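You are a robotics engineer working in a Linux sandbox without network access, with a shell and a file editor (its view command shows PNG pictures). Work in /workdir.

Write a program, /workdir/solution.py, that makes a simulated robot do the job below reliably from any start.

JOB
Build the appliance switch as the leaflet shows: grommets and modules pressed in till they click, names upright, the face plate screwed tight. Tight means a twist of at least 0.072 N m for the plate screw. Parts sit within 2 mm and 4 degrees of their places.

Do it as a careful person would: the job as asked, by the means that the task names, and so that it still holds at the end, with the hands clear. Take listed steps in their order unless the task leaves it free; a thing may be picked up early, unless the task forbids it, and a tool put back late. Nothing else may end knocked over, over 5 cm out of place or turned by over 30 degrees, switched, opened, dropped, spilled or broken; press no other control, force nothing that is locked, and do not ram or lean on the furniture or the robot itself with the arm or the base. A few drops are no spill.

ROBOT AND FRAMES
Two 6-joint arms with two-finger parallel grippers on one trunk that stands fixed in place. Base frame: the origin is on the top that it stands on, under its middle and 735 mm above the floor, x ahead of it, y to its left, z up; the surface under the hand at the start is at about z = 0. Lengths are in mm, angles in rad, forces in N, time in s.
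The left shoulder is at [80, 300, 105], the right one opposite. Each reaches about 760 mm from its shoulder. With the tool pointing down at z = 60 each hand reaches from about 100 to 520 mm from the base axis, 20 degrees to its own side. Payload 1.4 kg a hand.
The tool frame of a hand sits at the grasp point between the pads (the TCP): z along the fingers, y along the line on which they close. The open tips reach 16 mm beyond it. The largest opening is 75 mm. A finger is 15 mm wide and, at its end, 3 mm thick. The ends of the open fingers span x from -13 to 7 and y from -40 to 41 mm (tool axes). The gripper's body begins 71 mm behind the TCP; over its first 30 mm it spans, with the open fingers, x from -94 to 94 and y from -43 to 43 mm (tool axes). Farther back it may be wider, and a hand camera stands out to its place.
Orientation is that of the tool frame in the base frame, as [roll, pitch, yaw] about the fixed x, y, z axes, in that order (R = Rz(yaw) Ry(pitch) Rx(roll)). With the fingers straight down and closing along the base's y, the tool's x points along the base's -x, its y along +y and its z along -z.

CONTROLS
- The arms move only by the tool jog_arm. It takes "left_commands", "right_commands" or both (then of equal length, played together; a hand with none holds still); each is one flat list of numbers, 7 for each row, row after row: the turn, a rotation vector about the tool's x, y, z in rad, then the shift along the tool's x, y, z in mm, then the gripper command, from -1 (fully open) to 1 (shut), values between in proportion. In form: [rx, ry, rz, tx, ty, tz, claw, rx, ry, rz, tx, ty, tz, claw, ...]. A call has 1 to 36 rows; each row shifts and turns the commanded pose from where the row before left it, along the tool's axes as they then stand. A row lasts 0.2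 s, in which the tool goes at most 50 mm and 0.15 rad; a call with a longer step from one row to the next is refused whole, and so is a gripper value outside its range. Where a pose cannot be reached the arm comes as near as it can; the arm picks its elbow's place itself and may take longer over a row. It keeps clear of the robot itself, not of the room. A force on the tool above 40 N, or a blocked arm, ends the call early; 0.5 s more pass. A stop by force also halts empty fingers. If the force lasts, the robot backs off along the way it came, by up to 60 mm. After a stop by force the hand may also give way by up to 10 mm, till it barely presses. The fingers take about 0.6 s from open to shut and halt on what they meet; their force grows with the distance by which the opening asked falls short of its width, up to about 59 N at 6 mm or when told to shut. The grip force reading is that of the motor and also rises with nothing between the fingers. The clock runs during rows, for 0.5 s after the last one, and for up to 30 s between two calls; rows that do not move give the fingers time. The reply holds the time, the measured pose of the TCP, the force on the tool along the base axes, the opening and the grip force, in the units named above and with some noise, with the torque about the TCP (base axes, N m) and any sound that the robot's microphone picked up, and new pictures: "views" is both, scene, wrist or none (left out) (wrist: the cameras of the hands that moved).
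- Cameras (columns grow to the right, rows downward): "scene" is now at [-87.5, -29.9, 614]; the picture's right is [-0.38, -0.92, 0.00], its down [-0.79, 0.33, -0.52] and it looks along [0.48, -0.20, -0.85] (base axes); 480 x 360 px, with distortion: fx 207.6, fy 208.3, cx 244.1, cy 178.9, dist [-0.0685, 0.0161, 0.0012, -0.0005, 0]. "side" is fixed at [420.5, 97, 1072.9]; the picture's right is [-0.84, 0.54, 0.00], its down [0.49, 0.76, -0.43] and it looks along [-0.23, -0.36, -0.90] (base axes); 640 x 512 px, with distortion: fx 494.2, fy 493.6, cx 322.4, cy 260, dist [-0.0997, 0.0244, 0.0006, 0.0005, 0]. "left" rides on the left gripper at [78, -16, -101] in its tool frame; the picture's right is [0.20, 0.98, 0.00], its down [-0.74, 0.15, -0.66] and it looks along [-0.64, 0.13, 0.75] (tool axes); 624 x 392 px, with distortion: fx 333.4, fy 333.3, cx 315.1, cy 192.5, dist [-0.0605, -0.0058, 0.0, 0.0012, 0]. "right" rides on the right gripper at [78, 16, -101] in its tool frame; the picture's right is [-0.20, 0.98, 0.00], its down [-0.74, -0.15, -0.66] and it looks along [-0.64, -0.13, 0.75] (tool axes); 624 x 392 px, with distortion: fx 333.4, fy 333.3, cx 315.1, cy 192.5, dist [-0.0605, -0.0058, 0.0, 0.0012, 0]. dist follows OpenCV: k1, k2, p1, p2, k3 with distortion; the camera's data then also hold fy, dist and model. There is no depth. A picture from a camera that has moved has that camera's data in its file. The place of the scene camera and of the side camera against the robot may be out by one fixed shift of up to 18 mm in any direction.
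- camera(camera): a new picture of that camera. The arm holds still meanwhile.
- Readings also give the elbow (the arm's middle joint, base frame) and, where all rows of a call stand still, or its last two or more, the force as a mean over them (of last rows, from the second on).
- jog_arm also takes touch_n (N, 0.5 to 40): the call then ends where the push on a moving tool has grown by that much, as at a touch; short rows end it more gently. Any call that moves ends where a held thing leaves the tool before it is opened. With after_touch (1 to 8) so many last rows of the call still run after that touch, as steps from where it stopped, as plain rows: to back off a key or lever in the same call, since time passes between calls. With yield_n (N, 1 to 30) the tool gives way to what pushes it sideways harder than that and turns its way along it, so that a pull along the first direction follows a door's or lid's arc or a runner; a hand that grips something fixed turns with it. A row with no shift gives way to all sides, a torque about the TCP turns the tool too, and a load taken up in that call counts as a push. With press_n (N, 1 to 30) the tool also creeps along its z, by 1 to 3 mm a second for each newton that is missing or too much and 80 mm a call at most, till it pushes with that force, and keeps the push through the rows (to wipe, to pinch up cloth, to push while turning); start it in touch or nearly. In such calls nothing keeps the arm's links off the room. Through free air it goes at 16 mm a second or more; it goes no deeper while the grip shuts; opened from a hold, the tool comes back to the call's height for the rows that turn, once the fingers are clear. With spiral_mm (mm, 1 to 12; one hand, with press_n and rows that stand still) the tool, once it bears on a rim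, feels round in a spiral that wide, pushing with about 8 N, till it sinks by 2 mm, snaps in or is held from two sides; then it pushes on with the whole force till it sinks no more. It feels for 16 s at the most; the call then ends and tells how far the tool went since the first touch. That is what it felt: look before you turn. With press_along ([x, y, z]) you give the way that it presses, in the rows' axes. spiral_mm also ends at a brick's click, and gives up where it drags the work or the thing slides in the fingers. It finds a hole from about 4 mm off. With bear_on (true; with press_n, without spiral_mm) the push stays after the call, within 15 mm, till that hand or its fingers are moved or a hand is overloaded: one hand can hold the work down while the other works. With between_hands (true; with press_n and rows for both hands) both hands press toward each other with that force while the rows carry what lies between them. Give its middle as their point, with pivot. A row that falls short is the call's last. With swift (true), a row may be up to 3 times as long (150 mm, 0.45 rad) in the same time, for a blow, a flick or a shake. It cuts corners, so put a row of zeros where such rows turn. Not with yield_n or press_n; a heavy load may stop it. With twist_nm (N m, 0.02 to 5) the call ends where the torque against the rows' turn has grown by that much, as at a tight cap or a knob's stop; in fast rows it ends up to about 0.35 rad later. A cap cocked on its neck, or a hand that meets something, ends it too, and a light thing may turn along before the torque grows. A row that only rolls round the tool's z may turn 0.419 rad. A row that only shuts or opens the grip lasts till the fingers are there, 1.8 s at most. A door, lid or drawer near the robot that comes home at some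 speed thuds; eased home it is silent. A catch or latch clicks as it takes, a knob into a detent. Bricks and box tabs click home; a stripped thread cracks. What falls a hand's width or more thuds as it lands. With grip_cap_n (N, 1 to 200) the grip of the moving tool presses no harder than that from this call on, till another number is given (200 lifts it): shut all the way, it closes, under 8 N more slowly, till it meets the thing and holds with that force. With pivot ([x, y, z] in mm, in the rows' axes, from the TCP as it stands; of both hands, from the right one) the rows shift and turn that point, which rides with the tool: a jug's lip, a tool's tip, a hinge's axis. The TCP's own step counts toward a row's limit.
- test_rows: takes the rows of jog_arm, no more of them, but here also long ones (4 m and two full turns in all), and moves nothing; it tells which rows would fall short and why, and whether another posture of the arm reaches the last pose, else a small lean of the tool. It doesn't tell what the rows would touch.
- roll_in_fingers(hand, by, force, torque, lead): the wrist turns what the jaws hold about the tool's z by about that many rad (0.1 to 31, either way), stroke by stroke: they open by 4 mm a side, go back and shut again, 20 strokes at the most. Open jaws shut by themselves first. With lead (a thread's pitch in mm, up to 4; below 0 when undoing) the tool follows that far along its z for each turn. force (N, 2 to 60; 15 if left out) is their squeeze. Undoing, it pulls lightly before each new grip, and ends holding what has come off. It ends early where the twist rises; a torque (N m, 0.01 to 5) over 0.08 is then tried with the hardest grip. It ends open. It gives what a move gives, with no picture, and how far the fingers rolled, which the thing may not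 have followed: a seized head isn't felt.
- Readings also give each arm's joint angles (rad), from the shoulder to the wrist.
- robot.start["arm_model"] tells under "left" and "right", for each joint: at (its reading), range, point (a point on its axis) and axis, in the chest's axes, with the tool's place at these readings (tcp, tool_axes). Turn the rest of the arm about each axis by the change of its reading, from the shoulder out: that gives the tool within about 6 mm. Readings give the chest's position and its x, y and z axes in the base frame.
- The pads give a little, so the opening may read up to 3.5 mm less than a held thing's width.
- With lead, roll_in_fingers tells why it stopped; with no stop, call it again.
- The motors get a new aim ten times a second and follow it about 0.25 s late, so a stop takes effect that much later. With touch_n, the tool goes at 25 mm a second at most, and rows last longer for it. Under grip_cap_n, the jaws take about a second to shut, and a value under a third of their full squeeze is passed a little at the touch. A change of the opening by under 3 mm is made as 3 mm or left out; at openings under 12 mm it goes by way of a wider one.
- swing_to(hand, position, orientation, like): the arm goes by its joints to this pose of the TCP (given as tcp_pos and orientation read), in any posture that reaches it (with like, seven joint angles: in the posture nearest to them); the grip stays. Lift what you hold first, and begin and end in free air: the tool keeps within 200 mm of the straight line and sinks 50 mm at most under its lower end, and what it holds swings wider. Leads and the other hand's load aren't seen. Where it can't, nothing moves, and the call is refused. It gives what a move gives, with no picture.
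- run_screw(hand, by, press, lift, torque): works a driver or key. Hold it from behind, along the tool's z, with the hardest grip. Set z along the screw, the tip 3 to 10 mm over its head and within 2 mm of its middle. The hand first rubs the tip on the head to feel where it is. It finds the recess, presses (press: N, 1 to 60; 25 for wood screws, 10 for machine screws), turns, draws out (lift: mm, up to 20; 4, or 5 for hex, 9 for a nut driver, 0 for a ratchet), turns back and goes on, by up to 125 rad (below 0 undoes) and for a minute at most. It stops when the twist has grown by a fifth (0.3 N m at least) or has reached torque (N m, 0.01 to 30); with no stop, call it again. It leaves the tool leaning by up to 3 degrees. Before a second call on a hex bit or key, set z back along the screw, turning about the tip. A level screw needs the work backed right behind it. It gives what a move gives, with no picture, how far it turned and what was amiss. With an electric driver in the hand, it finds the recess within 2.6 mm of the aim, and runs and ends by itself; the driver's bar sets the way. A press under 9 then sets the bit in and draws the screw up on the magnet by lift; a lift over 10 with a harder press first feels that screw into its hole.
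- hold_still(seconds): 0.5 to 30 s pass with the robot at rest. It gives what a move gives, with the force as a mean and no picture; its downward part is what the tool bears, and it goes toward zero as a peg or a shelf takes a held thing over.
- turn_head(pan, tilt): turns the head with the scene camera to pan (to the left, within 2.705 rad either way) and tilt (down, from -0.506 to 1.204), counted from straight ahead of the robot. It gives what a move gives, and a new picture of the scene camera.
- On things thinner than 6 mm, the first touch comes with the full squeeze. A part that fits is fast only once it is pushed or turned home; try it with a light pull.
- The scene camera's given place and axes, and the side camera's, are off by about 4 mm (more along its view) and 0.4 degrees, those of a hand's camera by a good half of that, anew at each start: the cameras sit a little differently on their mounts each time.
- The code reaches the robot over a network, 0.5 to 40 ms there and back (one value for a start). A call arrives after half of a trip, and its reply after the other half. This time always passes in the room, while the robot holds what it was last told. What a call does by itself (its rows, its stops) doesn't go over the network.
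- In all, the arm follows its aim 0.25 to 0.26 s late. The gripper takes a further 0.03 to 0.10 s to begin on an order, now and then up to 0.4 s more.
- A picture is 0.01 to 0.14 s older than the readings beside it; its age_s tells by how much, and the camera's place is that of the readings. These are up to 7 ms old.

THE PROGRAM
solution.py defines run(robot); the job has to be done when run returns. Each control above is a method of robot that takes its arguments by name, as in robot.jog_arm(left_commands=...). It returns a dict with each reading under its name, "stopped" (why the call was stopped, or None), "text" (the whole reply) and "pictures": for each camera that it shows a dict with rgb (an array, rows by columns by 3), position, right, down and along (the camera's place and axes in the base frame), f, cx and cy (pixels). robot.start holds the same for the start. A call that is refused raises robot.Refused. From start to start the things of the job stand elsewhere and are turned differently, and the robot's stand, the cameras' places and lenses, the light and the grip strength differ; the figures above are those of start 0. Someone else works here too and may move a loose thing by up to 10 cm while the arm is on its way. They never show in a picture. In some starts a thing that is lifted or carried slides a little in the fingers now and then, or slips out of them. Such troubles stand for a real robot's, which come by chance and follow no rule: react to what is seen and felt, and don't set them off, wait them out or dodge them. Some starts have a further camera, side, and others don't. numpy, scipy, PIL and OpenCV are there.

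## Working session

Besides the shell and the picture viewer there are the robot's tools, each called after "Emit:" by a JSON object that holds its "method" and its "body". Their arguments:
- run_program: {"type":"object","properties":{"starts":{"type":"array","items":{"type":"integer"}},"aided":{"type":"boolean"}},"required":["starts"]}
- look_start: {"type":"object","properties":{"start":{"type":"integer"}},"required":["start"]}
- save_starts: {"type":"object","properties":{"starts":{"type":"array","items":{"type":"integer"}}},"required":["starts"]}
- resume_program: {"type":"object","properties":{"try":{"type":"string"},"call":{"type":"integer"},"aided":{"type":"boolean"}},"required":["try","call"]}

Start 0 reads:
time: 0.0
left_tcp_pos: [392.6, 294.8, 118.7]
left_orientation: [-3.133, -0.028, -3.138]
left_ft_force: [-0.1, 0.2, -0.3]
left_torque: [-0.01, 0.0, 0.0]
left_opening: 75.0
left_grip_force: 0.1
left_joint angles: [0.01, 0.436, 0.0, 1.321, 1.412, 1.562, 0.012]
left_elbow: [191.0, 299.0, 344.0]
right_tcp_pos: [190.6, -629.6, 117.0]
right_orientation: [-3.133, 0.003, 3.138]
right_ft_force: [0.1, -0.9, 0.2]
right_torque: [-0.02, 0.0, 0.02]
right_opening: 75.0
right_grip_force: 0.2
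right_joint angles: [-1.084, 0.382, 0.0, 1.4, 1.351, 1.573, -1.079]
right_elbow: [115.1, -405.0, 350.0]
chest position: [0.0, 0.0, 104.9]
chest axes: [[1.0, 0.0, 0.0], [0.0, 1.0, 0.0], [0.0, 0.0, 1.0]]
head pan, tilt: [-0.391, 1.021]
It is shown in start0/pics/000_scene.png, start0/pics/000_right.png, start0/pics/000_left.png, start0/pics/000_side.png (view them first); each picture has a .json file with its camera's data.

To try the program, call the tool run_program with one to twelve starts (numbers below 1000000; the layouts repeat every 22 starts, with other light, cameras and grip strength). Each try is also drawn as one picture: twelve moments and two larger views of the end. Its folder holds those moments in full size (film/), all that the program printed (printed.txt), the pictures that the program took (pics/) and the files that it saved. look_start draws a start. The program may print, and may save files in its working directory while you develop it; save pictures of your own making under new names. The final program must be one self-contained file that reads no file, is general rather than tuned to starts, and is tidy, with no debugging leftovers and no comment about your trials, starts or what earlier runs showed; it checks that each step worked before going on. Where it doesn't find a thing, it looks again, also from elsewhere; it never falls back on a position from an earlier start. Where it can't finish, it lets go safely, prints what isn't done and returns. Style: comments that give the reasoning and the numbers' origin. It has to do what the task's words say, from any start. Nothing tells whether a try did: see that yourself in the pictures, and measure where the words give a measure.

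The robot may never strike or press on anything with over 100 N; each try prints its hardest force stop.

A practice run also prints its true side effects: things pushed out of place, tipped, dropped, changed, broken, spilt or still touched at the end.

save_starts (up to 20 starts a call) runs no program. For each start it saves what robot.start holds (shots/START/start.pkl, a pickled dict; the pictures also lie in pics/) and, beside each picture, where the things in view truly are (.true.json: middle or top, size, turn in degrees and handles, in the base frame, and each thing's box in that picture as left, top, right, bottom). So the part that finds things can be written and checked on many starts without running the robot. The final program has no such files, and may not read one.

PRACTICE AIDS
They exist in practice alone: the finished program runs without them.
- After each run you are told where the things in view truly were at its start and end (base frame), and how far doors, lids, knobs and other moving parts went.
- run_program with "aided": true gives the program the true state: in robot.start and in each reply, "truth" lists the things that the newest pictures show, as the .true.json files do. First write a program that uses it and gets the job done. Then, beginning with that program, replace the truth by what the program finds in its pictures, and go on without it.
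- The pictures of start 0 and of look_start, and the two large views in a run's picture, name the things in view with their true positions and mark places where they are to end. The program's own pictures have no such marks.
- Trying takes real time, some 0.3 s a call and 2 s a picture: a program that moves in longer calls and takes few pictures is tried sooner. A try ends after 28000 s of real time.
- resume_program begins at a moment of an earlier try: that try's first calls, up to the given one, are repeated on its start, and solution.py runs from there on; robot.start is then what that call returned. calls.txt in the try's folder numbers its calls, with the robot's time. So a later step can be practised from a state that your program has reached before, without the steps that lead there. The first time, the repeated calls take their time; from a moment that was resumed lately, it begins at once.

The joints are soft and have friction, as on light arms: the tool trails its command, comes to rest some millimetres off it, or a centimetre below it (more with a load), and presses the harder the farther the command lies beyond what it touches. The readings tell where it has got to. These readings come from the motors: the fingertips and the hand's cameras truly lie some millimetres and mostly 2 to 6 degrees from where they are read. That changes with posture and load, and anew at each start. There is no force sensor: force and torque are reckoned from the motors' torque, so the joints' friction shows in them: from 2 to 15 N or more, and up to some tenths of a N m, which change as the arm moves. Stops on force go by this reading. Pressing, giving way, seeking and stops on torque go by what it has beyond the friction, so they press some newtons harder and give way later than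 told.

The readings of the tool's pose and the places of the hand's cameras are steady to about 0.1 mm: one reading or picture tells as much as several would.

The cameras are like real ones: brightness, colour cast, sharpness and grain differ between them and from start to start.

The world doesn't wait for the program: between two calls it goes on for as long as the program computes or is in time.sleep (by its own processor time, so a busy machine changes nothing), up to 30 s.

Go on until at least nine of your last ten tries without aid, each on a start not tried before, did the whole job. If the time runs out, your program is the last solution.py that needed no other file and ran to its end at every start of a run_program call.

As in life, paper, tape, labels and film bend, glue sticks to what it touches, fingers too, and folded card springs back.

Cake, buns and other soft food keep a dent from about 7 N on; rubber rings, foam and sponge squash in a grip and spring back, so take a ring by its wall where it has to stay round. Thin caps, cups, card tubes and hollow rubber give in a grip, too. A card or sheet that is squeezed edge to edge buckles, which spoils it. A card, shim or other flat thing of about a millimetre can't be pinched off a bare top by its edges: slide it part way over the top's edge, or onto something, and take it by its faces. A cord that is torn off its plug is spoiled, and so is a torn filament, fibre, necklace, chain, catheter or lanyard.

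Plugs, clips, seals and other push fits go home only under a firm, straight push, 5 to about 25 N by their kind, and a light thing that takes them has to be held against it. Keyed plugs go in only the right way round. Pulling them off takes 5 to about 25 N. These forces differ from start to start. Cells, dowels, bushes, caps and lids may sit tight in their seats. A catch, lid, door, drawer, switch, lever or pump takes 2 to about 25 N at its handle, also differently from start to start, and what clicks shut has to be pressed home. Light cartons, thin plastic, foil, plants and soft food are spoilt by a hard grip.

```bash
cd /workdir; ls -laR . | head -50; for f in start0/pics/*.json; do echo $f; cat $f; echo; done; nproc; free -g; python3 -c "import cv2, scipy, numpy; print(cv2.__version__, scipy.__version__, numpy.__version__)"; python3 --version
```

```text
.:
total 16
drwxr-xr-x  4 agent agent 4096 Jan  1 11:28 .
drwxr-xr-x 22 root  root  4096 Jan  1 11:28 ..
drwxr-xr-x  2 agent agent 4096 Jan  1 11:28 pics
drwxr-xr-x  3 agent agent 4096 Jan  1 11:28 start0

./pics:
total 8
drwxr-xr-x 2 agent agent 4096 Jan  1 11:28 .
drwxr-xr-x 4 agent agent 4096 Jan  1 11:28 ..

./start0:
total 12
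drwxr-xr-x 3 agent agent 4096 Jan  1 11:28 .
drwxr-xr-x 4 agent agent 4096 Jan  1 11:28 ..
drwxr-xr-x 2 agent agent 4096 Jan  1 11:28 pics

./start0/pics:
total 1464
drwxr-xr-x 2 agent agent   4096 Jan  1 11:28 .
drwxr-xr-x 3 agent agent   4096 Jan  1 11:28 ..
-rw-r--r-- 1 agent agent    272 Jan  1  1970 000_left.json
-rw-r--r-- 1 agent agent 359550 Jan  1  1970 000_left.png
-rw-r--r-- 1 agent agent    274 Jan  1  1970 000_right.json
-rw-r--r-- 1 agent agent 299253 Jan  1  1970 000_right.png
-rw-r--r-- 1 agent agent    275 Jan  1  1970 000_scene.json
-rw-r--r-- 1 agent agent 293962 Jan  1  1970 000_scene.png
-rw-r--r-- 1 agent agent    273 Jan  1  1970 000_side.json
-rw-r--r-- 1 agent agent 512167 Jan  1  1970 000_side.png
start0/pics/000_left.json
{"position": [315.8, 279.7, 222.0], "right": [-0.2056, 0.9787, -0.0051], "down": [0.7565, 0.1622, 0.6335], "along": [0.6208, 0.1264, -0.7737], "f": 333.4, "cx": 315.1, "cy": 192.5, "fy": 333.3, "dist": [-0.0605, -0.0058, 0.0, 0.0012, 0], "model": "radial", "age_s": 0.043}
start0/pics/000_right.json
{"position": [112.0, -611.9, 216.2], "right": [0.2072, 0.9782, -0.0105], "down": [0.7357, -0.1488, 0.6607], "along": [0.6448, -0.1446, -0.7506], "f": 333.4, "cx": 315.1, "cy": 192.5, "fy": 333.3, "dist": [-0.0605, -0.0058, 0.0, 0.0012, 0], "model": "radial", "age_s": 0.048}
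start0/pics/000_scene.json
{"position": [-87.5, -29.9, 614.0], "right": [-0.3817, -0.9243, 0.0], "down": [-0.7878, 0.3253, -0.5231], "along": [0.4835, -0.1997, -0.8523], "f": 207.6, "cx": 244.1, "cy": 178.9, "fy": 208.3, "dist": [-0.0685, 0.0161, 0.0012, -0.0005, 0], "model": "radial", "age_s": 0.035}
start0/pics/000_side.json
{"position": [420.5, 97.0, 1072.9], "right": [-0.8418, 0.5397, 0.0], "down": [0.4872, 0.7598, -0.4305], "along": [-0.2324, -0.3624, -0.9026], "f": 494.2, "cx": 322.4, "cy": 260.0, "fy": 493.6, "dist": [-0.0997, 0.0244, 0.0006, 0.0005, 0], "model": "radial", "age_s": 0.024}
2
               total        used        free      shared  buff/cache   available
Mem:               3           0           3           0           0           3
Swap:              0           0           0
4.12.0 1.16.1 2.3.5
Python 3.13.15
```

View /workdir/start0/pics/000_scene.png

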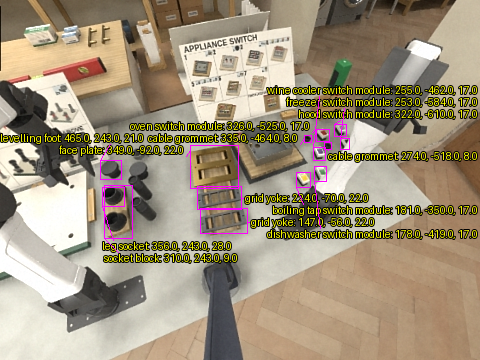

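View /workdir/start0/pics/000_right.png

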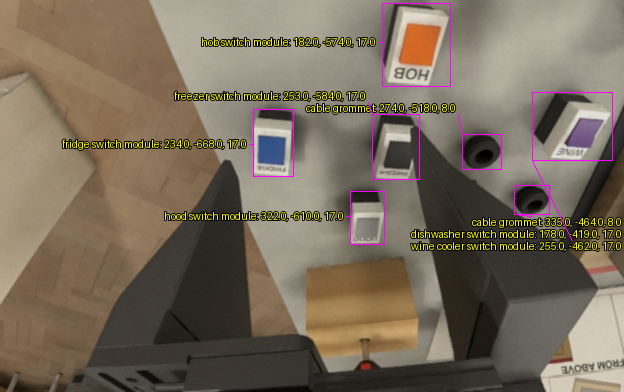

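View /workdir/start0/pics/000_left.png

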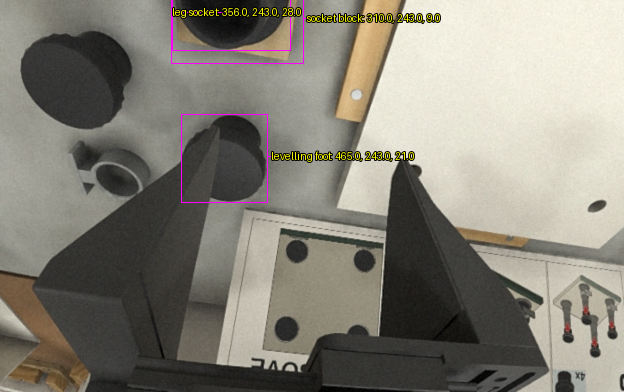

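View /workdir/start0/pics/000_side.png

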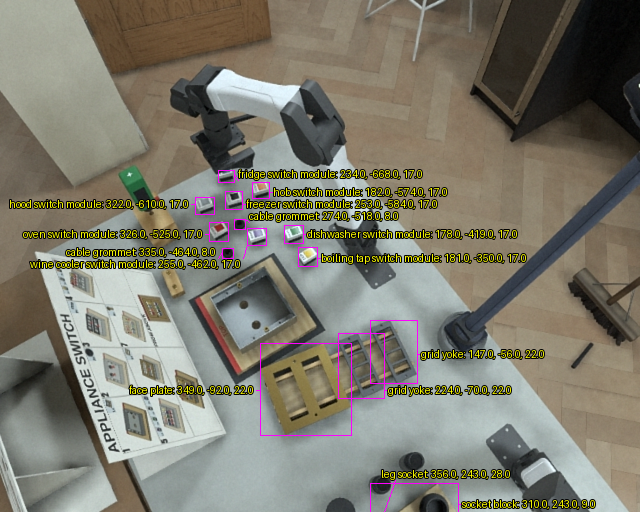

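Emit:
{"method": "save_starts", "body": {"starts": [0,1,2,3,4,5,6,7,8,9,10,11,12,13,14,15,16,17,18,19]}}

```text
shots/0: start.pkl, pics/000_scene.true.json, pics/000_right.true.json, pics/000_left.true.json, pics/000_side.true.json
shots/1: start.pkl, pics/000_scene.true.json, pics/000_right.true.json, pics/000_left.true.json, pics/000_side.true.json
shots/2: start.pkl, pics/000_scene.true.json, pics/000_right.true.json, pics/000_left.true.json, pics/000_side.true.json
shots/3: start.pkl, pics/000_scene.true.json, pics/000_right.true.json, pics/000_left.true.json, pics/000_side.true.json
shots/4: start.pkl, pics/000_scene.true.json, pics/000_right.true.json, pics/000_left.true.json, pics/000_side.true.json
shots/5: start.pkl, pics/000_scene.true.json, pics/000_right.true.json, pics/000_left.true.json, pics/000_side.true.json
shots/6: start.pkl, pics/000_scene.true.json, pics/000_right.true.json, pics/000_left.true.json, pics/000_side.true.json
shots/7: start.pkl, pics/000_scene.true.json, pics/000_right.true.json, pics/000_left.true.json, pics/000_side.true.json
shots/8: start.pkl, pics/000_scene.true.json, pics/000_right.true.json, pics/000_left.true.json, pics/000_side.true.json
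shots/9: start.pkl, pics/000_scene.true.json, pics/000_right.true.json, pics/000_left.true.json, pics/000_side.true.json
shots/10: start.pkl, pics/000_scene.true.json, pics/000_right.true.json, pics/000_left.true.json, pics/000_side.true.json
shots/11: start.pkl, pics/000_scene.true.json, pics/000_right.true.json, pics/000_left.true.json, pics/000_side.true.json
shots/12: start.pkl, pics/000_scene.true.json, pics/000_right.true.json, pics/000_left.true.json, pics/000_side.true.json
shots/13: start.pkl, pics/000_scene.true.json, pics/000_right.true.json, pics/000_left.true.json, pics/000_side.true.json
shots/14: start.pkl, pics/000_scene.true.json, pics/000_right.true.json, pics/000_left.true.json, pics/000_side.true.json
shots/15: start.pkl, pics/000_scene.true.json, pics/000_right.true.json, pics/000_left.true.json, pics/000_side.true.json
shots/16: start.pkl, pics/000_scene.true.json, pics/000_right.true.json, pics/000_left.true.json, pics/000_side.true.json
shots/17: start.pkl, pics/000_scene.true.json, pics/000_right.true.json, pics/000_left.true.json, pics/000_side.true.json
shots/18: start.pkl, pics/000_scene.true.json, pics/000_right.true.json, pics/000_left.true.json, pics/000_side.true.json
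shots/19: start.pkl, pics/000_scene.true.json, pics/000_right.true.json, pics/000_left.true.json, pics/000_side.true.json
```

Emit:
{"method": "save_starts", "body": {"starts": [20,21,22,23,44,45]}}

```text
shots/20: start.pkl, pics/000_scene.true.json, pics/000_right.true.json, pics/000_left.true.json, pics/000_side.true.json
shots/21: start.pkl, pics/000_scene.true.json, pics/000_right.true.json, pics/000_left.true.json, pics/000_side.true.json
shots/22: start.pkl, pics/000_scene.true.json, pics/000_right.true.json, pics/000_left.true.json, pics/000_side.true.json
shots/23: start.pkl, pics/000_scene.true.json, pics/000_right.true.json, pics/000_left.true.json, pics/000_side.true.json
shots/44: start.pkl, pics/000_scene.true.json, pics/000_right.true.json, pics/000_left.true.json, pics/000_side.true.json
shots/45: start.pkl, pics/000_scene.true.json, pics/000_right.true.json, pics/000_left.true.json, pics/000_side.true.json
```

```bash
cd /workdir; ls -R shots/0; python3 -c "
import pickle, json
d=pickle.load(open('shots/0/start.pkl','rb'))
for k,v in d.items():
    if k=='pictures':
        for c,p in v.items(): print(c,{a:(b if a!='rgb' else b.shape) for a,b in p.items()})
    else: print(k,v)
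"; for f in shots/0/pics/*.true.json; do echo $f; cat $f; echo; done
```

```text
shots/0:
pics
start.pkl

shots/0/pics:
000_left.json
000_left.png
000_left.true.json
000_right.json
000_right.png
000_right.true.json
000_scene.json
000_scene.png
000_scene.true.json
000_side.json
000_side.png
000_side.true.json
stopped None
text time: 0.0
left_tcp_pos: [392.6, 294.8, 118.7]
left_orientation: [-3.133, -0.028, -3.138]
left_ft_force: [-0.1, 0.2, -0.3]
left_torque: [-0.01, 0.0, 0.0]
left_opening: 75.0
left_grip_force: 0.1
left_joint angles: [0.01, 0.436, 0.0, 1.321, 1.412, 1.562, 0.012]
left_elbow: [191.0, 299.0, 344.0]
right_tcp_pos: [190.6, -629.6, 117.0]
right_orientation: [-3.133, 0.003, 3.138]
right_ft_force: [0.1, -0.9, 0.2]
right_torque: [-0.02, 0.0, 0.02]
right_opening: 75.0
right_grip_force: 0.2
right_joint angles: [-1.084, 0.382, 0.0, 1.4, 1.351, 1.573, -1.079]
right_elbow: [115.1, -405.0, 350.0]
chest position: [0.0, 0.0, 104.9]
chest axes: [[1.0, 0.0, 0.0], [0.0, 1.0, 0.0], [0.0, 0.0, 1.0]]
head pan, tilt: [-0.391, 1.021]
time 0.0
left_tcp_pos [392.6, 294.8, 118.7]
left_orientation [-3.133, -0.028, -3.138]
left_ft_force [-0.1, 0.2, -0.3]
left_torque [-0.01, 0.0, 0.0]
left_opening 75.0
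left_grip_force 0.1
left_joint angles [0.01, 0.436, 0.0, 1.321, 1.412, 1.562, 0.012]
left_elbow [191.0, 299.0, 344.0]
right_tcp_pos [190.6, -629.6, 117.0]
right_orientation [-3.133, 0.003, 3.138]
right_ft_force [0.1, -0.9, 0.2]
right_torque [-0.02, 0.0, 0.02]
right_opening 75.0
right_grip_force 0.2
right_joint angles [-1.084, 0.382, 0.0, 1.4, 1.351, 1.573, -1.079]
right_elbow [115.1, -405.0, 350.0]
chest position [0.0, 0.0, 104.9]
chest axes [[1.0, 0.0, 0.0], [0.0, 1.0, 0.0], [0.0, 0.0, 1.0]]
head pan, tilt [-0.391, 1.021]
scene {'position': array([-87.5, -29.9, 614. ]), 'right': array([-0.3817, -0.9243,  0.    ]), 'down': array([-0.7878,  0.3253, -0.5231]), 'along': array([ 0.4835, -0.1997, -0.8523]), 'f': 207.6, 'cx': 244.1, 'cy': 178.9, 'fy': 208.3, 'dist': array([-0.0685,  0.0161,  0.0012, -0.0005,  0.    ]), 'model': 'radial', 'age_s': 0.035, 'rgb': (360, 480, 3)}
right {'position': array([ 112. , -611.9,  216.2]), 'right': array([ 0.2072,  0.9782, -0.0105]), 'down': array([ 0.7357, -0.1488,  0.6607]), 'along': array([ 0.6448, -0.1446, -0.7506]), 'f': 333.4, 'cx': 315.1, 'cy': 192.5, 'fy': 333.3, 'dist': array([-0.0605, -0.0058,  0.    ,  0.0012,  0.    ]), 'model': 'radial', 'age_s': 0.048, 'rgb': (392, 624, 3)}
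left {'position': array([315.8, 279.7, 222. ]), 'right': array([-0.2056,  0.9787, -0.0051]), 'down': array([0.7565, 0.1622, 0.6335]), 'along': array([ 0.6208,  0.1264, -0.7737]), 'f': 333.4, 'cx': 315.1, 'cy': 192.5, 'fy': 333.3, 'dist': array([-0.0605, -0.0058,  0.    ,  0.0012,  0.    ]), 'model': 'radial', 'age_s': 0.043, 'rgb': (392, 624, 3)}
side {'position': array([ 420.5,   97. , 1072.9]), 'right': array([-0.8418,  0.5397,  0.    ]), 'down': array([ 0.4872,  0.7598, -0.4305]), 'along': array([-0.2324, -0.3624, -0.9026]), 'f': 494.2, 'cx': 322.4, 'cy': 260.0, 'fy': 493.6, 'dist': array([-0.0997,  0.0244,  0.0006,  0.0005,  0.    ]), 'model': 'radial', 'age_s': 0.024, 'rgb': (512, 640, 3)}
arm_model {'left': {'at': [0.0096, 0.43581, 0.0, 1.32209, 1.41232, 1.56137, 0.01257], 'range': [[-2.58309, 3.01942], [-1.53589, 2.05949], [0.0, 0.0], [0.03491, 3.05433], [-1.53589, 1.53589], [0.03491, 3.10669], [-2.05949, 2.05949]], 'point': [[60.0, 300.0, -40.9], [80.0, 299.8, 0.0], [80.0, 299.8, 0.0], [191.4, 298.7, 239.4], [443.3, 296.3, 252.8], [480.7, 295.9, 177.7], [440.2, 296.0, 143.5]], 'axis': [[0.0, 0.0, -1.0], [0.0096, 1.0, 0.0], [0.0, 0.0, 0.0], [0.0096, 1.0, 0.0], [0.0096, 1.0, 0.0], [0.9996, -0.0096, -0.0285], [0.0286, 0.0092, 0.9996]], 'slides': [False, False, False, False, False, False, False], 'tcp': [392.5, 294.7, 13.8], 'tool_axes': [[-0.9996, -0.0029, 0.0286], [-0.0031, 1.0, -0.0091], [-0.0286, -0.0092, -0.9996]]}, 'right': {'at': [-1.0835, 0.38188, 0.0, 1.39906, 1.35054, 1.57237, -1.07931], 'range': [[-2.58309, 3.01942], [-1.53589, 2.05949], [0.0, 0.0], [0.03491, 3.05433], [-1.53589, 1.53589], [0.03491, 3.10669], [-2.05949, 2.05949]], 'point': [[60.0, -300.0, -40.9], [69.4, -317.7, 0.0], [69.4, -317.7, 0.0], [115.5, -404.6, 245.0], [233.5, -627.4, 252.6], [252.3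, -662.9, 179.0], [234.0, -628.4, 143.3]], 'axis': [[0.0, 0.0, 1.0], [0.8836, 0.4683, 0.0], [0.0, 0.0, 0.0], [0.8836, 0.4683, 0.0], [0.8836, 0.4683, 0.0], [-0.4682, 0.8835, -0.01], [0.0033, -0.0095, -1.0]], 'slides': [False, False, False, False, False, False, False], 'tcp': [190.4, -629.4, 12.1], 'tool_axes': [[-1.0, 0.0041, -0.0033], [0.0041, 0.9999, -0.0095], [0.0033, -0.0095, -1.0]]}}
shots/0/pics/000_left.true.json
{"time_s": 0.0, "things": [{"name": "grid yoke", "centre": [147.0, -56.0, 22.0], "size": [131.0, 48.0, 8.0], "yaw": -100.0, "tilt": 0, "foot_top_z": [18.0, 26.0]}, {"name": "grid yoke", "centre": [224.0, -70.0, 22.0], "size": [131.0, 48.0, 8.0], "yaw": -100.0, "tilt": 0, "foot_top_z": [18.0, 26.0]}, {"name": "face plate", "centre": [349.0, -92.0, 22.0], "size": [146.0, 146.0, 8.0], "yaw": -100.0, "tilt": 0, "foot_top_z": [18.0, 26.0]}, {"name": "cable grommet", "centre": [335.0, -464.0, 8.0], "size": [26.0, 26.0, 16.0], "yaw": -77.0, "tilt": 0, "foot_top_z": [0.0, 16.0]}, {"name": "cable grommet", "centre": [274.0, -518.0, 8.0], "size": [26.0, 26.0, 16.0], "yaw": -63.0, "tilt": 0, "foot_top_z": [0.0, 16.0]}, {"name": "oven switch module", "centre": [326.0, -525.0, 17.0], "size": [24.0, 38.0, 35.0], "yaw": -88.0, "tilt": 0, "foot_top_z": [0.0, 35.0]}, {"name": "hob switch module", "centre": [182.0, -574.0, 17.0], "size": [24.0, 38.0, 35.0], "yaw": -104.0, "tilt": 0, "foot_top_z": [0.0, 35.0]}, {"name": "hood switch module", "centre": [322.0, -610.0, 17.0], "size": [24.0, 38.0, 35.0], "yaw": -99.0, "tilt": 0, "foot_top_z": [0.0, 35.0]}, {"name": "boiling tap switch module", "centre": [181.0, -350.0, 17.0], "size": [24.0, 38.0, 35.0], "yaw": -89.0, "tilt": 0, "foot_top_z": [0.0, 35.0]}, {"name": "fridge switch module", "centre": [234.0, -668.0, 17.0], "size":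 [24.0, 38.0, 35.0], "yaw": -106.0, "tilt": 0, "foot_top_z": [0.0, 35.0]}, {"name": "freezer switch module", "centre": [253.0, -584.0, 17.0], "size": [24.0, 38.0, 35.0], "yaw": -104.0, "tilt": 0, "foot_top_z": [0.0, 35.0]}, {"name": "dishwasher switch module", "centre": [178.0, -419.0, 17.0], "size": [24.0, 38.0, 35.0], "yaw": -100.0, "tilt": 0, "foot_top_z": [0.0, 35.0]}, {"name": "wine cooler switch module", "centre": [255.0, -462.0, 17.0], "size": [24.0, 38.0, 35.0], "yaw": -103.0, "tilt": 0, "foot_top_z": [0.0, 35.0]}, {"name": "leg socket", "centre": [356.0, 243.0, 28.0], "size": [58.0, 58.0, 44.0], "yaw": -90.0, "tilt": 0, "foot_top_z": [6.0, 50.0], "box": [172, -29, 290, 50]}, {"name": "levelling foot", "centre": [465.0, 243.0, 21.0], "size": [58.0, 58.0, 42.0], "yaw": -90.0, "tilt": 0, "foot_top_z": [0.0, 42.0], "box": [181, 114, 267, 202]}, {"name": "socket block", "centre": [310.0, 243.0, 9.0], "size": [66.0, 160.0, 18.0], "yaw": -90.0, "tilt": 0, "foot_top_z": [0.0, 18.0], "box": [171, -29, 303, 63]}]}
shots/0/pics/000_right.true.json
{"time_s": 0.0, "things": [{"name": "grid yoke", "centre": [147.0, -56.0, 22.0], "size": [131.0, 48.0, 8.0], "yaw": -100.0, "tilt": 0, "foot_top_z": [18.0, 26.0]}, {"name": "grid yoke", "centre": [224.0, -70.0, 22.0], "size": [131.0, 48.0, 8.0], "yaw": -100.0, "tilt": 0, "foot_top_z": [18.0, 26.0]}, {"name": "face plate", "centre": [349.0, -92.0, 22.0], "size": [146.0, 146.0, 8.0], "yaw": -100.0, "tilt": 0, "foot_top_z": [18.0, 26.0]}, {"name": "cable grommet", "centre": [335.0, -464.0, 8.0], "size": [26.0, 26.0, 16.0], "yaw": -77.0, "tilt": 0, "foot_top_z": [0.0, 16.0], "box": [514, 185, 549, 214]}, {"name": "cable grommet", "centre": [274.0, -518.0, 8.0], "size": [26.0, 26.0, 16.0], "yaw": -63.0, "tilt": 0, "foot_top_z": [0.0,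 16.0], "box": [462, 134, 501, 169]}, {"name": "oven switch module", "centre": [326.0, -525.0, 17.0], "size": [24.0, 38.0, 35.0], "yaw": -88.0, "tilt": 0, "foot_top_z": [0.0, 35.0]}, {"name": "hob switch module", "centre": [182.0, -574.0, 17.0], "size": [24.0, 38.0, 35.0], "yaw": -104.0, "tilt": 0, "foot_top_z": [0.0, 35.0], "box": [382, 3, 450, 86]}, {"name": "hood switch module", "centre": [322.0, -610.0, 17.0], "size": [24.0, 38.0, 35.0], "yaw": -99.0, "tilt": 0, "foot_top_z": [0.0, 35.0], "box": [350, 191, 384, 244]}, {"name": "boiling tap switch module", "centre": [181.0, -350.0, 17.0], "size": [24.0, 38.0, 35.0], "yaw": -89.0, "tilt": 0, "foot_top_z": [0.0, 35.0]}, {"name": "fridge switch module", "centre": [234.0, -668.0, 17.0], "size": [24.0, 38.0, 35.0], "yaw": -106.0, "tilt": 0, "foot_top_z": [0.0, 35.0], "box": [253, 109, 293, 176]}, {"name": "freezer switch module", "centre": [253.0, -584.0, 17.0], "size": [24.0, 38.0, 35.0], "yaw": -104.0, "tilt": 0, "foot_top_z": [0.0, 35.0], "box": [372, 114, 419, 179]}, {"name": "dishwasher switch module", "centre": [178.0, -419.0, 17.0], "size": [24.0, 38.0, 35.0], "yaw": -100.0, "tilt": 0, "foot_top_z": [0.0, 35.0], "box": [624, -8, 646, 38]}, {"name": "wine cooler switch module", "centre": [255.0, -462.0, 17.0], "size": [24.0, 38.0, 35.0], "yaw": -103.0, "tilt": 0, "foot_top_z": [0.0, 35.0], "box": [532, 92, 612, 160]}, {"name": "leg socket", "centre": [356.0, 243.0, 28.0], "size": [58.0, 58.0, 44.0], "yaw": -90.0, "tilt": 0, "foot_top_z": [6.0, 50.0]}, {"name": "levelling foot", "centre": [465.0, 243.0, 21.0], "size": [58.0, 58.0, 42.0], "yaw": -90.0, "tilt": 0, "foot_top_z": [0.0, 42.0]}, {"name": "socket block", "centre": [310.0, 243.0, 9.0], "size": [66.0, 160.0, 18.0], "yaw": -90.0, "tilt": 0, "foot_top_z": [0.0,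 18.0]}]}
shots/0/pics/000_scene.true.json
{"time_s": 0.0, "things": [{"name": "grid yoke", "centre": [147.0, -56.0, 22.0], "size": [131.0, 48.0, 8.0], "yaw": -100.0, "tilt": 0, "foot_top_z": [18.0, 26.0], "box": [200, 208, 247, 233]}, {"name": "grid yoke", "centre": [224.0, -70.0, 22.0], "size": [131.0, 48.0, 8.0], "yaw": -100.0, "tilt": 0, "foot_top_z": [18.0, 26.0], "box": [197, 186, 241, 209]}, {"name": "face plate", "centre": [349.0, -92.0, 22.0], "size": [146.0, 146.0, 8.0], "yaw": -100.0, "tilt": 0, "foot_top_z": [18.0, 26.0], "box": [190, 145, 238, 188]}, {"name": "cable grommet", "centre": [335.0, -464.0, 8.0], "size": [26.0, 26.0, 16.0], "yaw": -77.0, "tilt": 0, "foot_top_z": [0.0, 16.0], "box": [304, 135, 311, 142]}, {"name": "cable grommet", "centre": [274.0, -518.0, 8.0], "size": [26.0, 26.0, 16.0], "yaw": -63.0, "tilt": 0, "foot_top_z": [0.0, 16.0], "box": [324, 142, 331, 149]}, {"name": "oven switch module", "centre": [326.0, -525.0, 17.0], "size": [24.0, 38.0, 35.0], "yaw": -88.0, "tilt": 0, "foot_top_z": [0.0, 35.0], "box": [316, 129, 329, 141]}, {"name": "hob switch module", "centre": [182.0, -574.0, 17.0], "size": [24.0, 38.0, 35.0], "yaw": -104.0, "tilt": 0, "foot_top_z": [0.0, 35.0]}, {"name": "hood switch module", "centre": [322.0, -610.0, 17.0], "size": [24.0, 38.0, 35.0], "yaw": -99.0, "tilt": 0, "foot_top_z": [0.0, 35.0], "box": [334, 124, 346, 136]}, {"name": "boiling tap switch module", "centre": [181.0, -350.0, 17.0], "size": [24.0, 38.0, 35.0], "yaw": -89.0, "tilt": 0, "foot_top_z": [0.0, 35.0], "box": [296, 172, 310, 187]}, {"name": "fridge switch module", "centre": [234.0, -668.0, 17.0], "size": [24.0, 38.0, 35.0], "yaw": -106.0, "tilt": 0, "foot_top_z": [0.0, 35.0]}, {"name": "freezer switch module", "centre": [253.0, -584.0, 17.0], "size":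 [24.0, 38.0, 35.0], "yaw": -104.0, "tilt": 0, "foot_top_z": [0.0, 35.0], "box": [340, 138, 349, 149]}, {"name": "dishwasher switch module", "centre": [178.0, -419.0, 17.0], "size": [24.0, 38.0, 35.0], "yaw": -100.0, "tilt": 0, "foot_top_z": [0.0, 35.0], "box": [314, 166, 326, 181]}, {"name": "wine cooler switch module", "centre": [255.0, -462.0, 17.0], "size": [24.0, 38.0, 35.0], "yaw": -103.0, "tilt": 0, "foot_top_z": [0.0, 35.0], "box": [313, 147, 325, 160]}, {"name": "leg socket", "centre": [356.0, 243.0, 28.0], "size": [58.0, 58.0, 44.0], "yaw": -90.0, "tilt": 0, "foot_top_z": [6.0, 50.0], "box": [102, 187, 124, 206]}, {"name": "levelling foot", "centre": [465.0, 243.0, 21.0], "size": [58.0, 58.0, 42.0], "yaw": -90.0, "tilt": 0, "foot_top_z": [0.0, 42.0], "box": [100, 160, 121, 179]}, {"name": "socket block", "centre": [310.0, 243.0, 9.0], "size": [66.0, 160.0, 18.0], "yaw": -90.0, "tilt": 0, "foot_top_z": [0.0, 18.0], "box": [104, 185, 132, 238]}]}
shots/0/pics/000_side.true.json
{"time_s": 0.0, "things": [{"name": "grid yoke", "centre": [147.0, -56.0, 22.0], "size": [131.0, 48.0, 8.0], "yaw": -100.0, "tilt": 0, "foot_top_z": [18.0, 26.0], "box": [370, 320, 417, 383]}, {"name": "grid yoke", "centre": [224.0, -70.0, 22.0], "size": [131.0, 48.0, 8.0], "yaw": -100.0, "tilt": 0, "foot_top_z": [18.0, 26.0], "box": [338, 333, 384, 398]}, {"name": "face plate", "centre": [349.0, -92.0, 22.0], "size": [146.0, 146.0, 8.0], "yaw": -100.0, "tilt": 0, "foot_top_z": [18.0, 26.0], "box": [260, 343, 351, 435]}, {"name": "cable grommet", "centre": [335.0, -464.0, 8.0], "size": [26.0, 26.0, 16.0], "yaw": -77.0, "tilt": 0, "foot_top_z": [0.0, 16.0], "box": [222, 248, 233, 258]}, {"name": "cable grommet", "centre": [274.0, -518.0, 8.0], "size": [26.0, 26.0, 16.0], "yaw": -63.0, "tilt":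 0, "foot_top_z": [0.0, 16.0], "box": [234, 219, 245, 229]}, {"name": "oven switch module", "centre": [326.0, -525.0, 17.0], "size": [24.0, 38.0, 35.0], "yaw": -88.0, "tilt": 0, "foot_top_z": [0.0, 35.0], "box": [209, 222, 228, 241]}, {"name": "hob switch module", "centre": [182.0, -574.0, 17.0], "size": [24.0, 38.0, 35.0], "yaw": -104.0, "tilt": 0, "foot_top_z": [0.0, 35.0], "box": [252, 182, 269, 198]}, {"name": "hood switch module", "centre": [322.0, -610.0, 17.0], "size": [24.0, 38.0, 35.0], "yaw": -99.0, "tilt": 0, "foot_top_z": [0.0, 35.0], "box": [195, 197, 214, 214]}, {"name": "boiling tap switch module", "centre": [181.0, -350.0, 17.0], "size": [24.0, 38.0, 35.0], "yaw": -89.0, "tilt": 0, "foot_top_z": [0.0, 35.0], "box": [298, 247, 317, 266]}, {"name": "fridge switch module", "centre": [234.0, -668.0, 17.0], "size": [24.0, 38.0, 35.0], "yaw": -106.0, "tilt": 0, "foot_top_z": [0.0, 35.0], "box": [218, 170, 234, 182]}, {"name": "freezer switch module", "centre": [253.0, -584.0, 17.0], "size": [24.0, 38.0, 35.0], "yaw": -104.0, "tilt": 0, "foot_top_z": [0.0, 35.0], "box": [225, 191, 242, 209]}, {"name": "dishwasher switch module", "centre": [178.0, -419.0, 17.0], "size": [24.0, 38.0, 35.0], "yaw": -100.0, "tilt": 0, "foot_top_z": [0.0, 35.0], "box": [284, 225, 303, 243]}, {"name": "wine cooler switch module", "centre": [255.0, -462.0, 17.0], "size": [24.0, 38.0, 35.0], "yaw": -103.0, "tilt": 0, "foot_top_z": [0.0, 35.0], "box": [247, 228, 266, 245]}, {"name": "leg socket", "centre": [356.0, 243.0, 28.0], "size": [58.0, 58.0, 44.0], "yaw": -90.0, "tilt": 0, "foot_top_z": [6.0, 50.0], "box": [381, 521, 409, 532]}, {"name": "levelling foot", "centre": [465.0, 243.0, 21.0], "size": [58.0, 58.0, 42.0], "yaw": -90.0, "tilt": 0, "foot_top_z": [0.0, 42.0]}, {"name": "socket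 block", "centre": [310.0, 243.0, 9.0], "size": [66.0, 160.0, 18.0], "yaw": -90.0, "tilt": 0, "foot_top_z": [0.0, 18.0], "box": [370, 483, 458, 532]}]}
```

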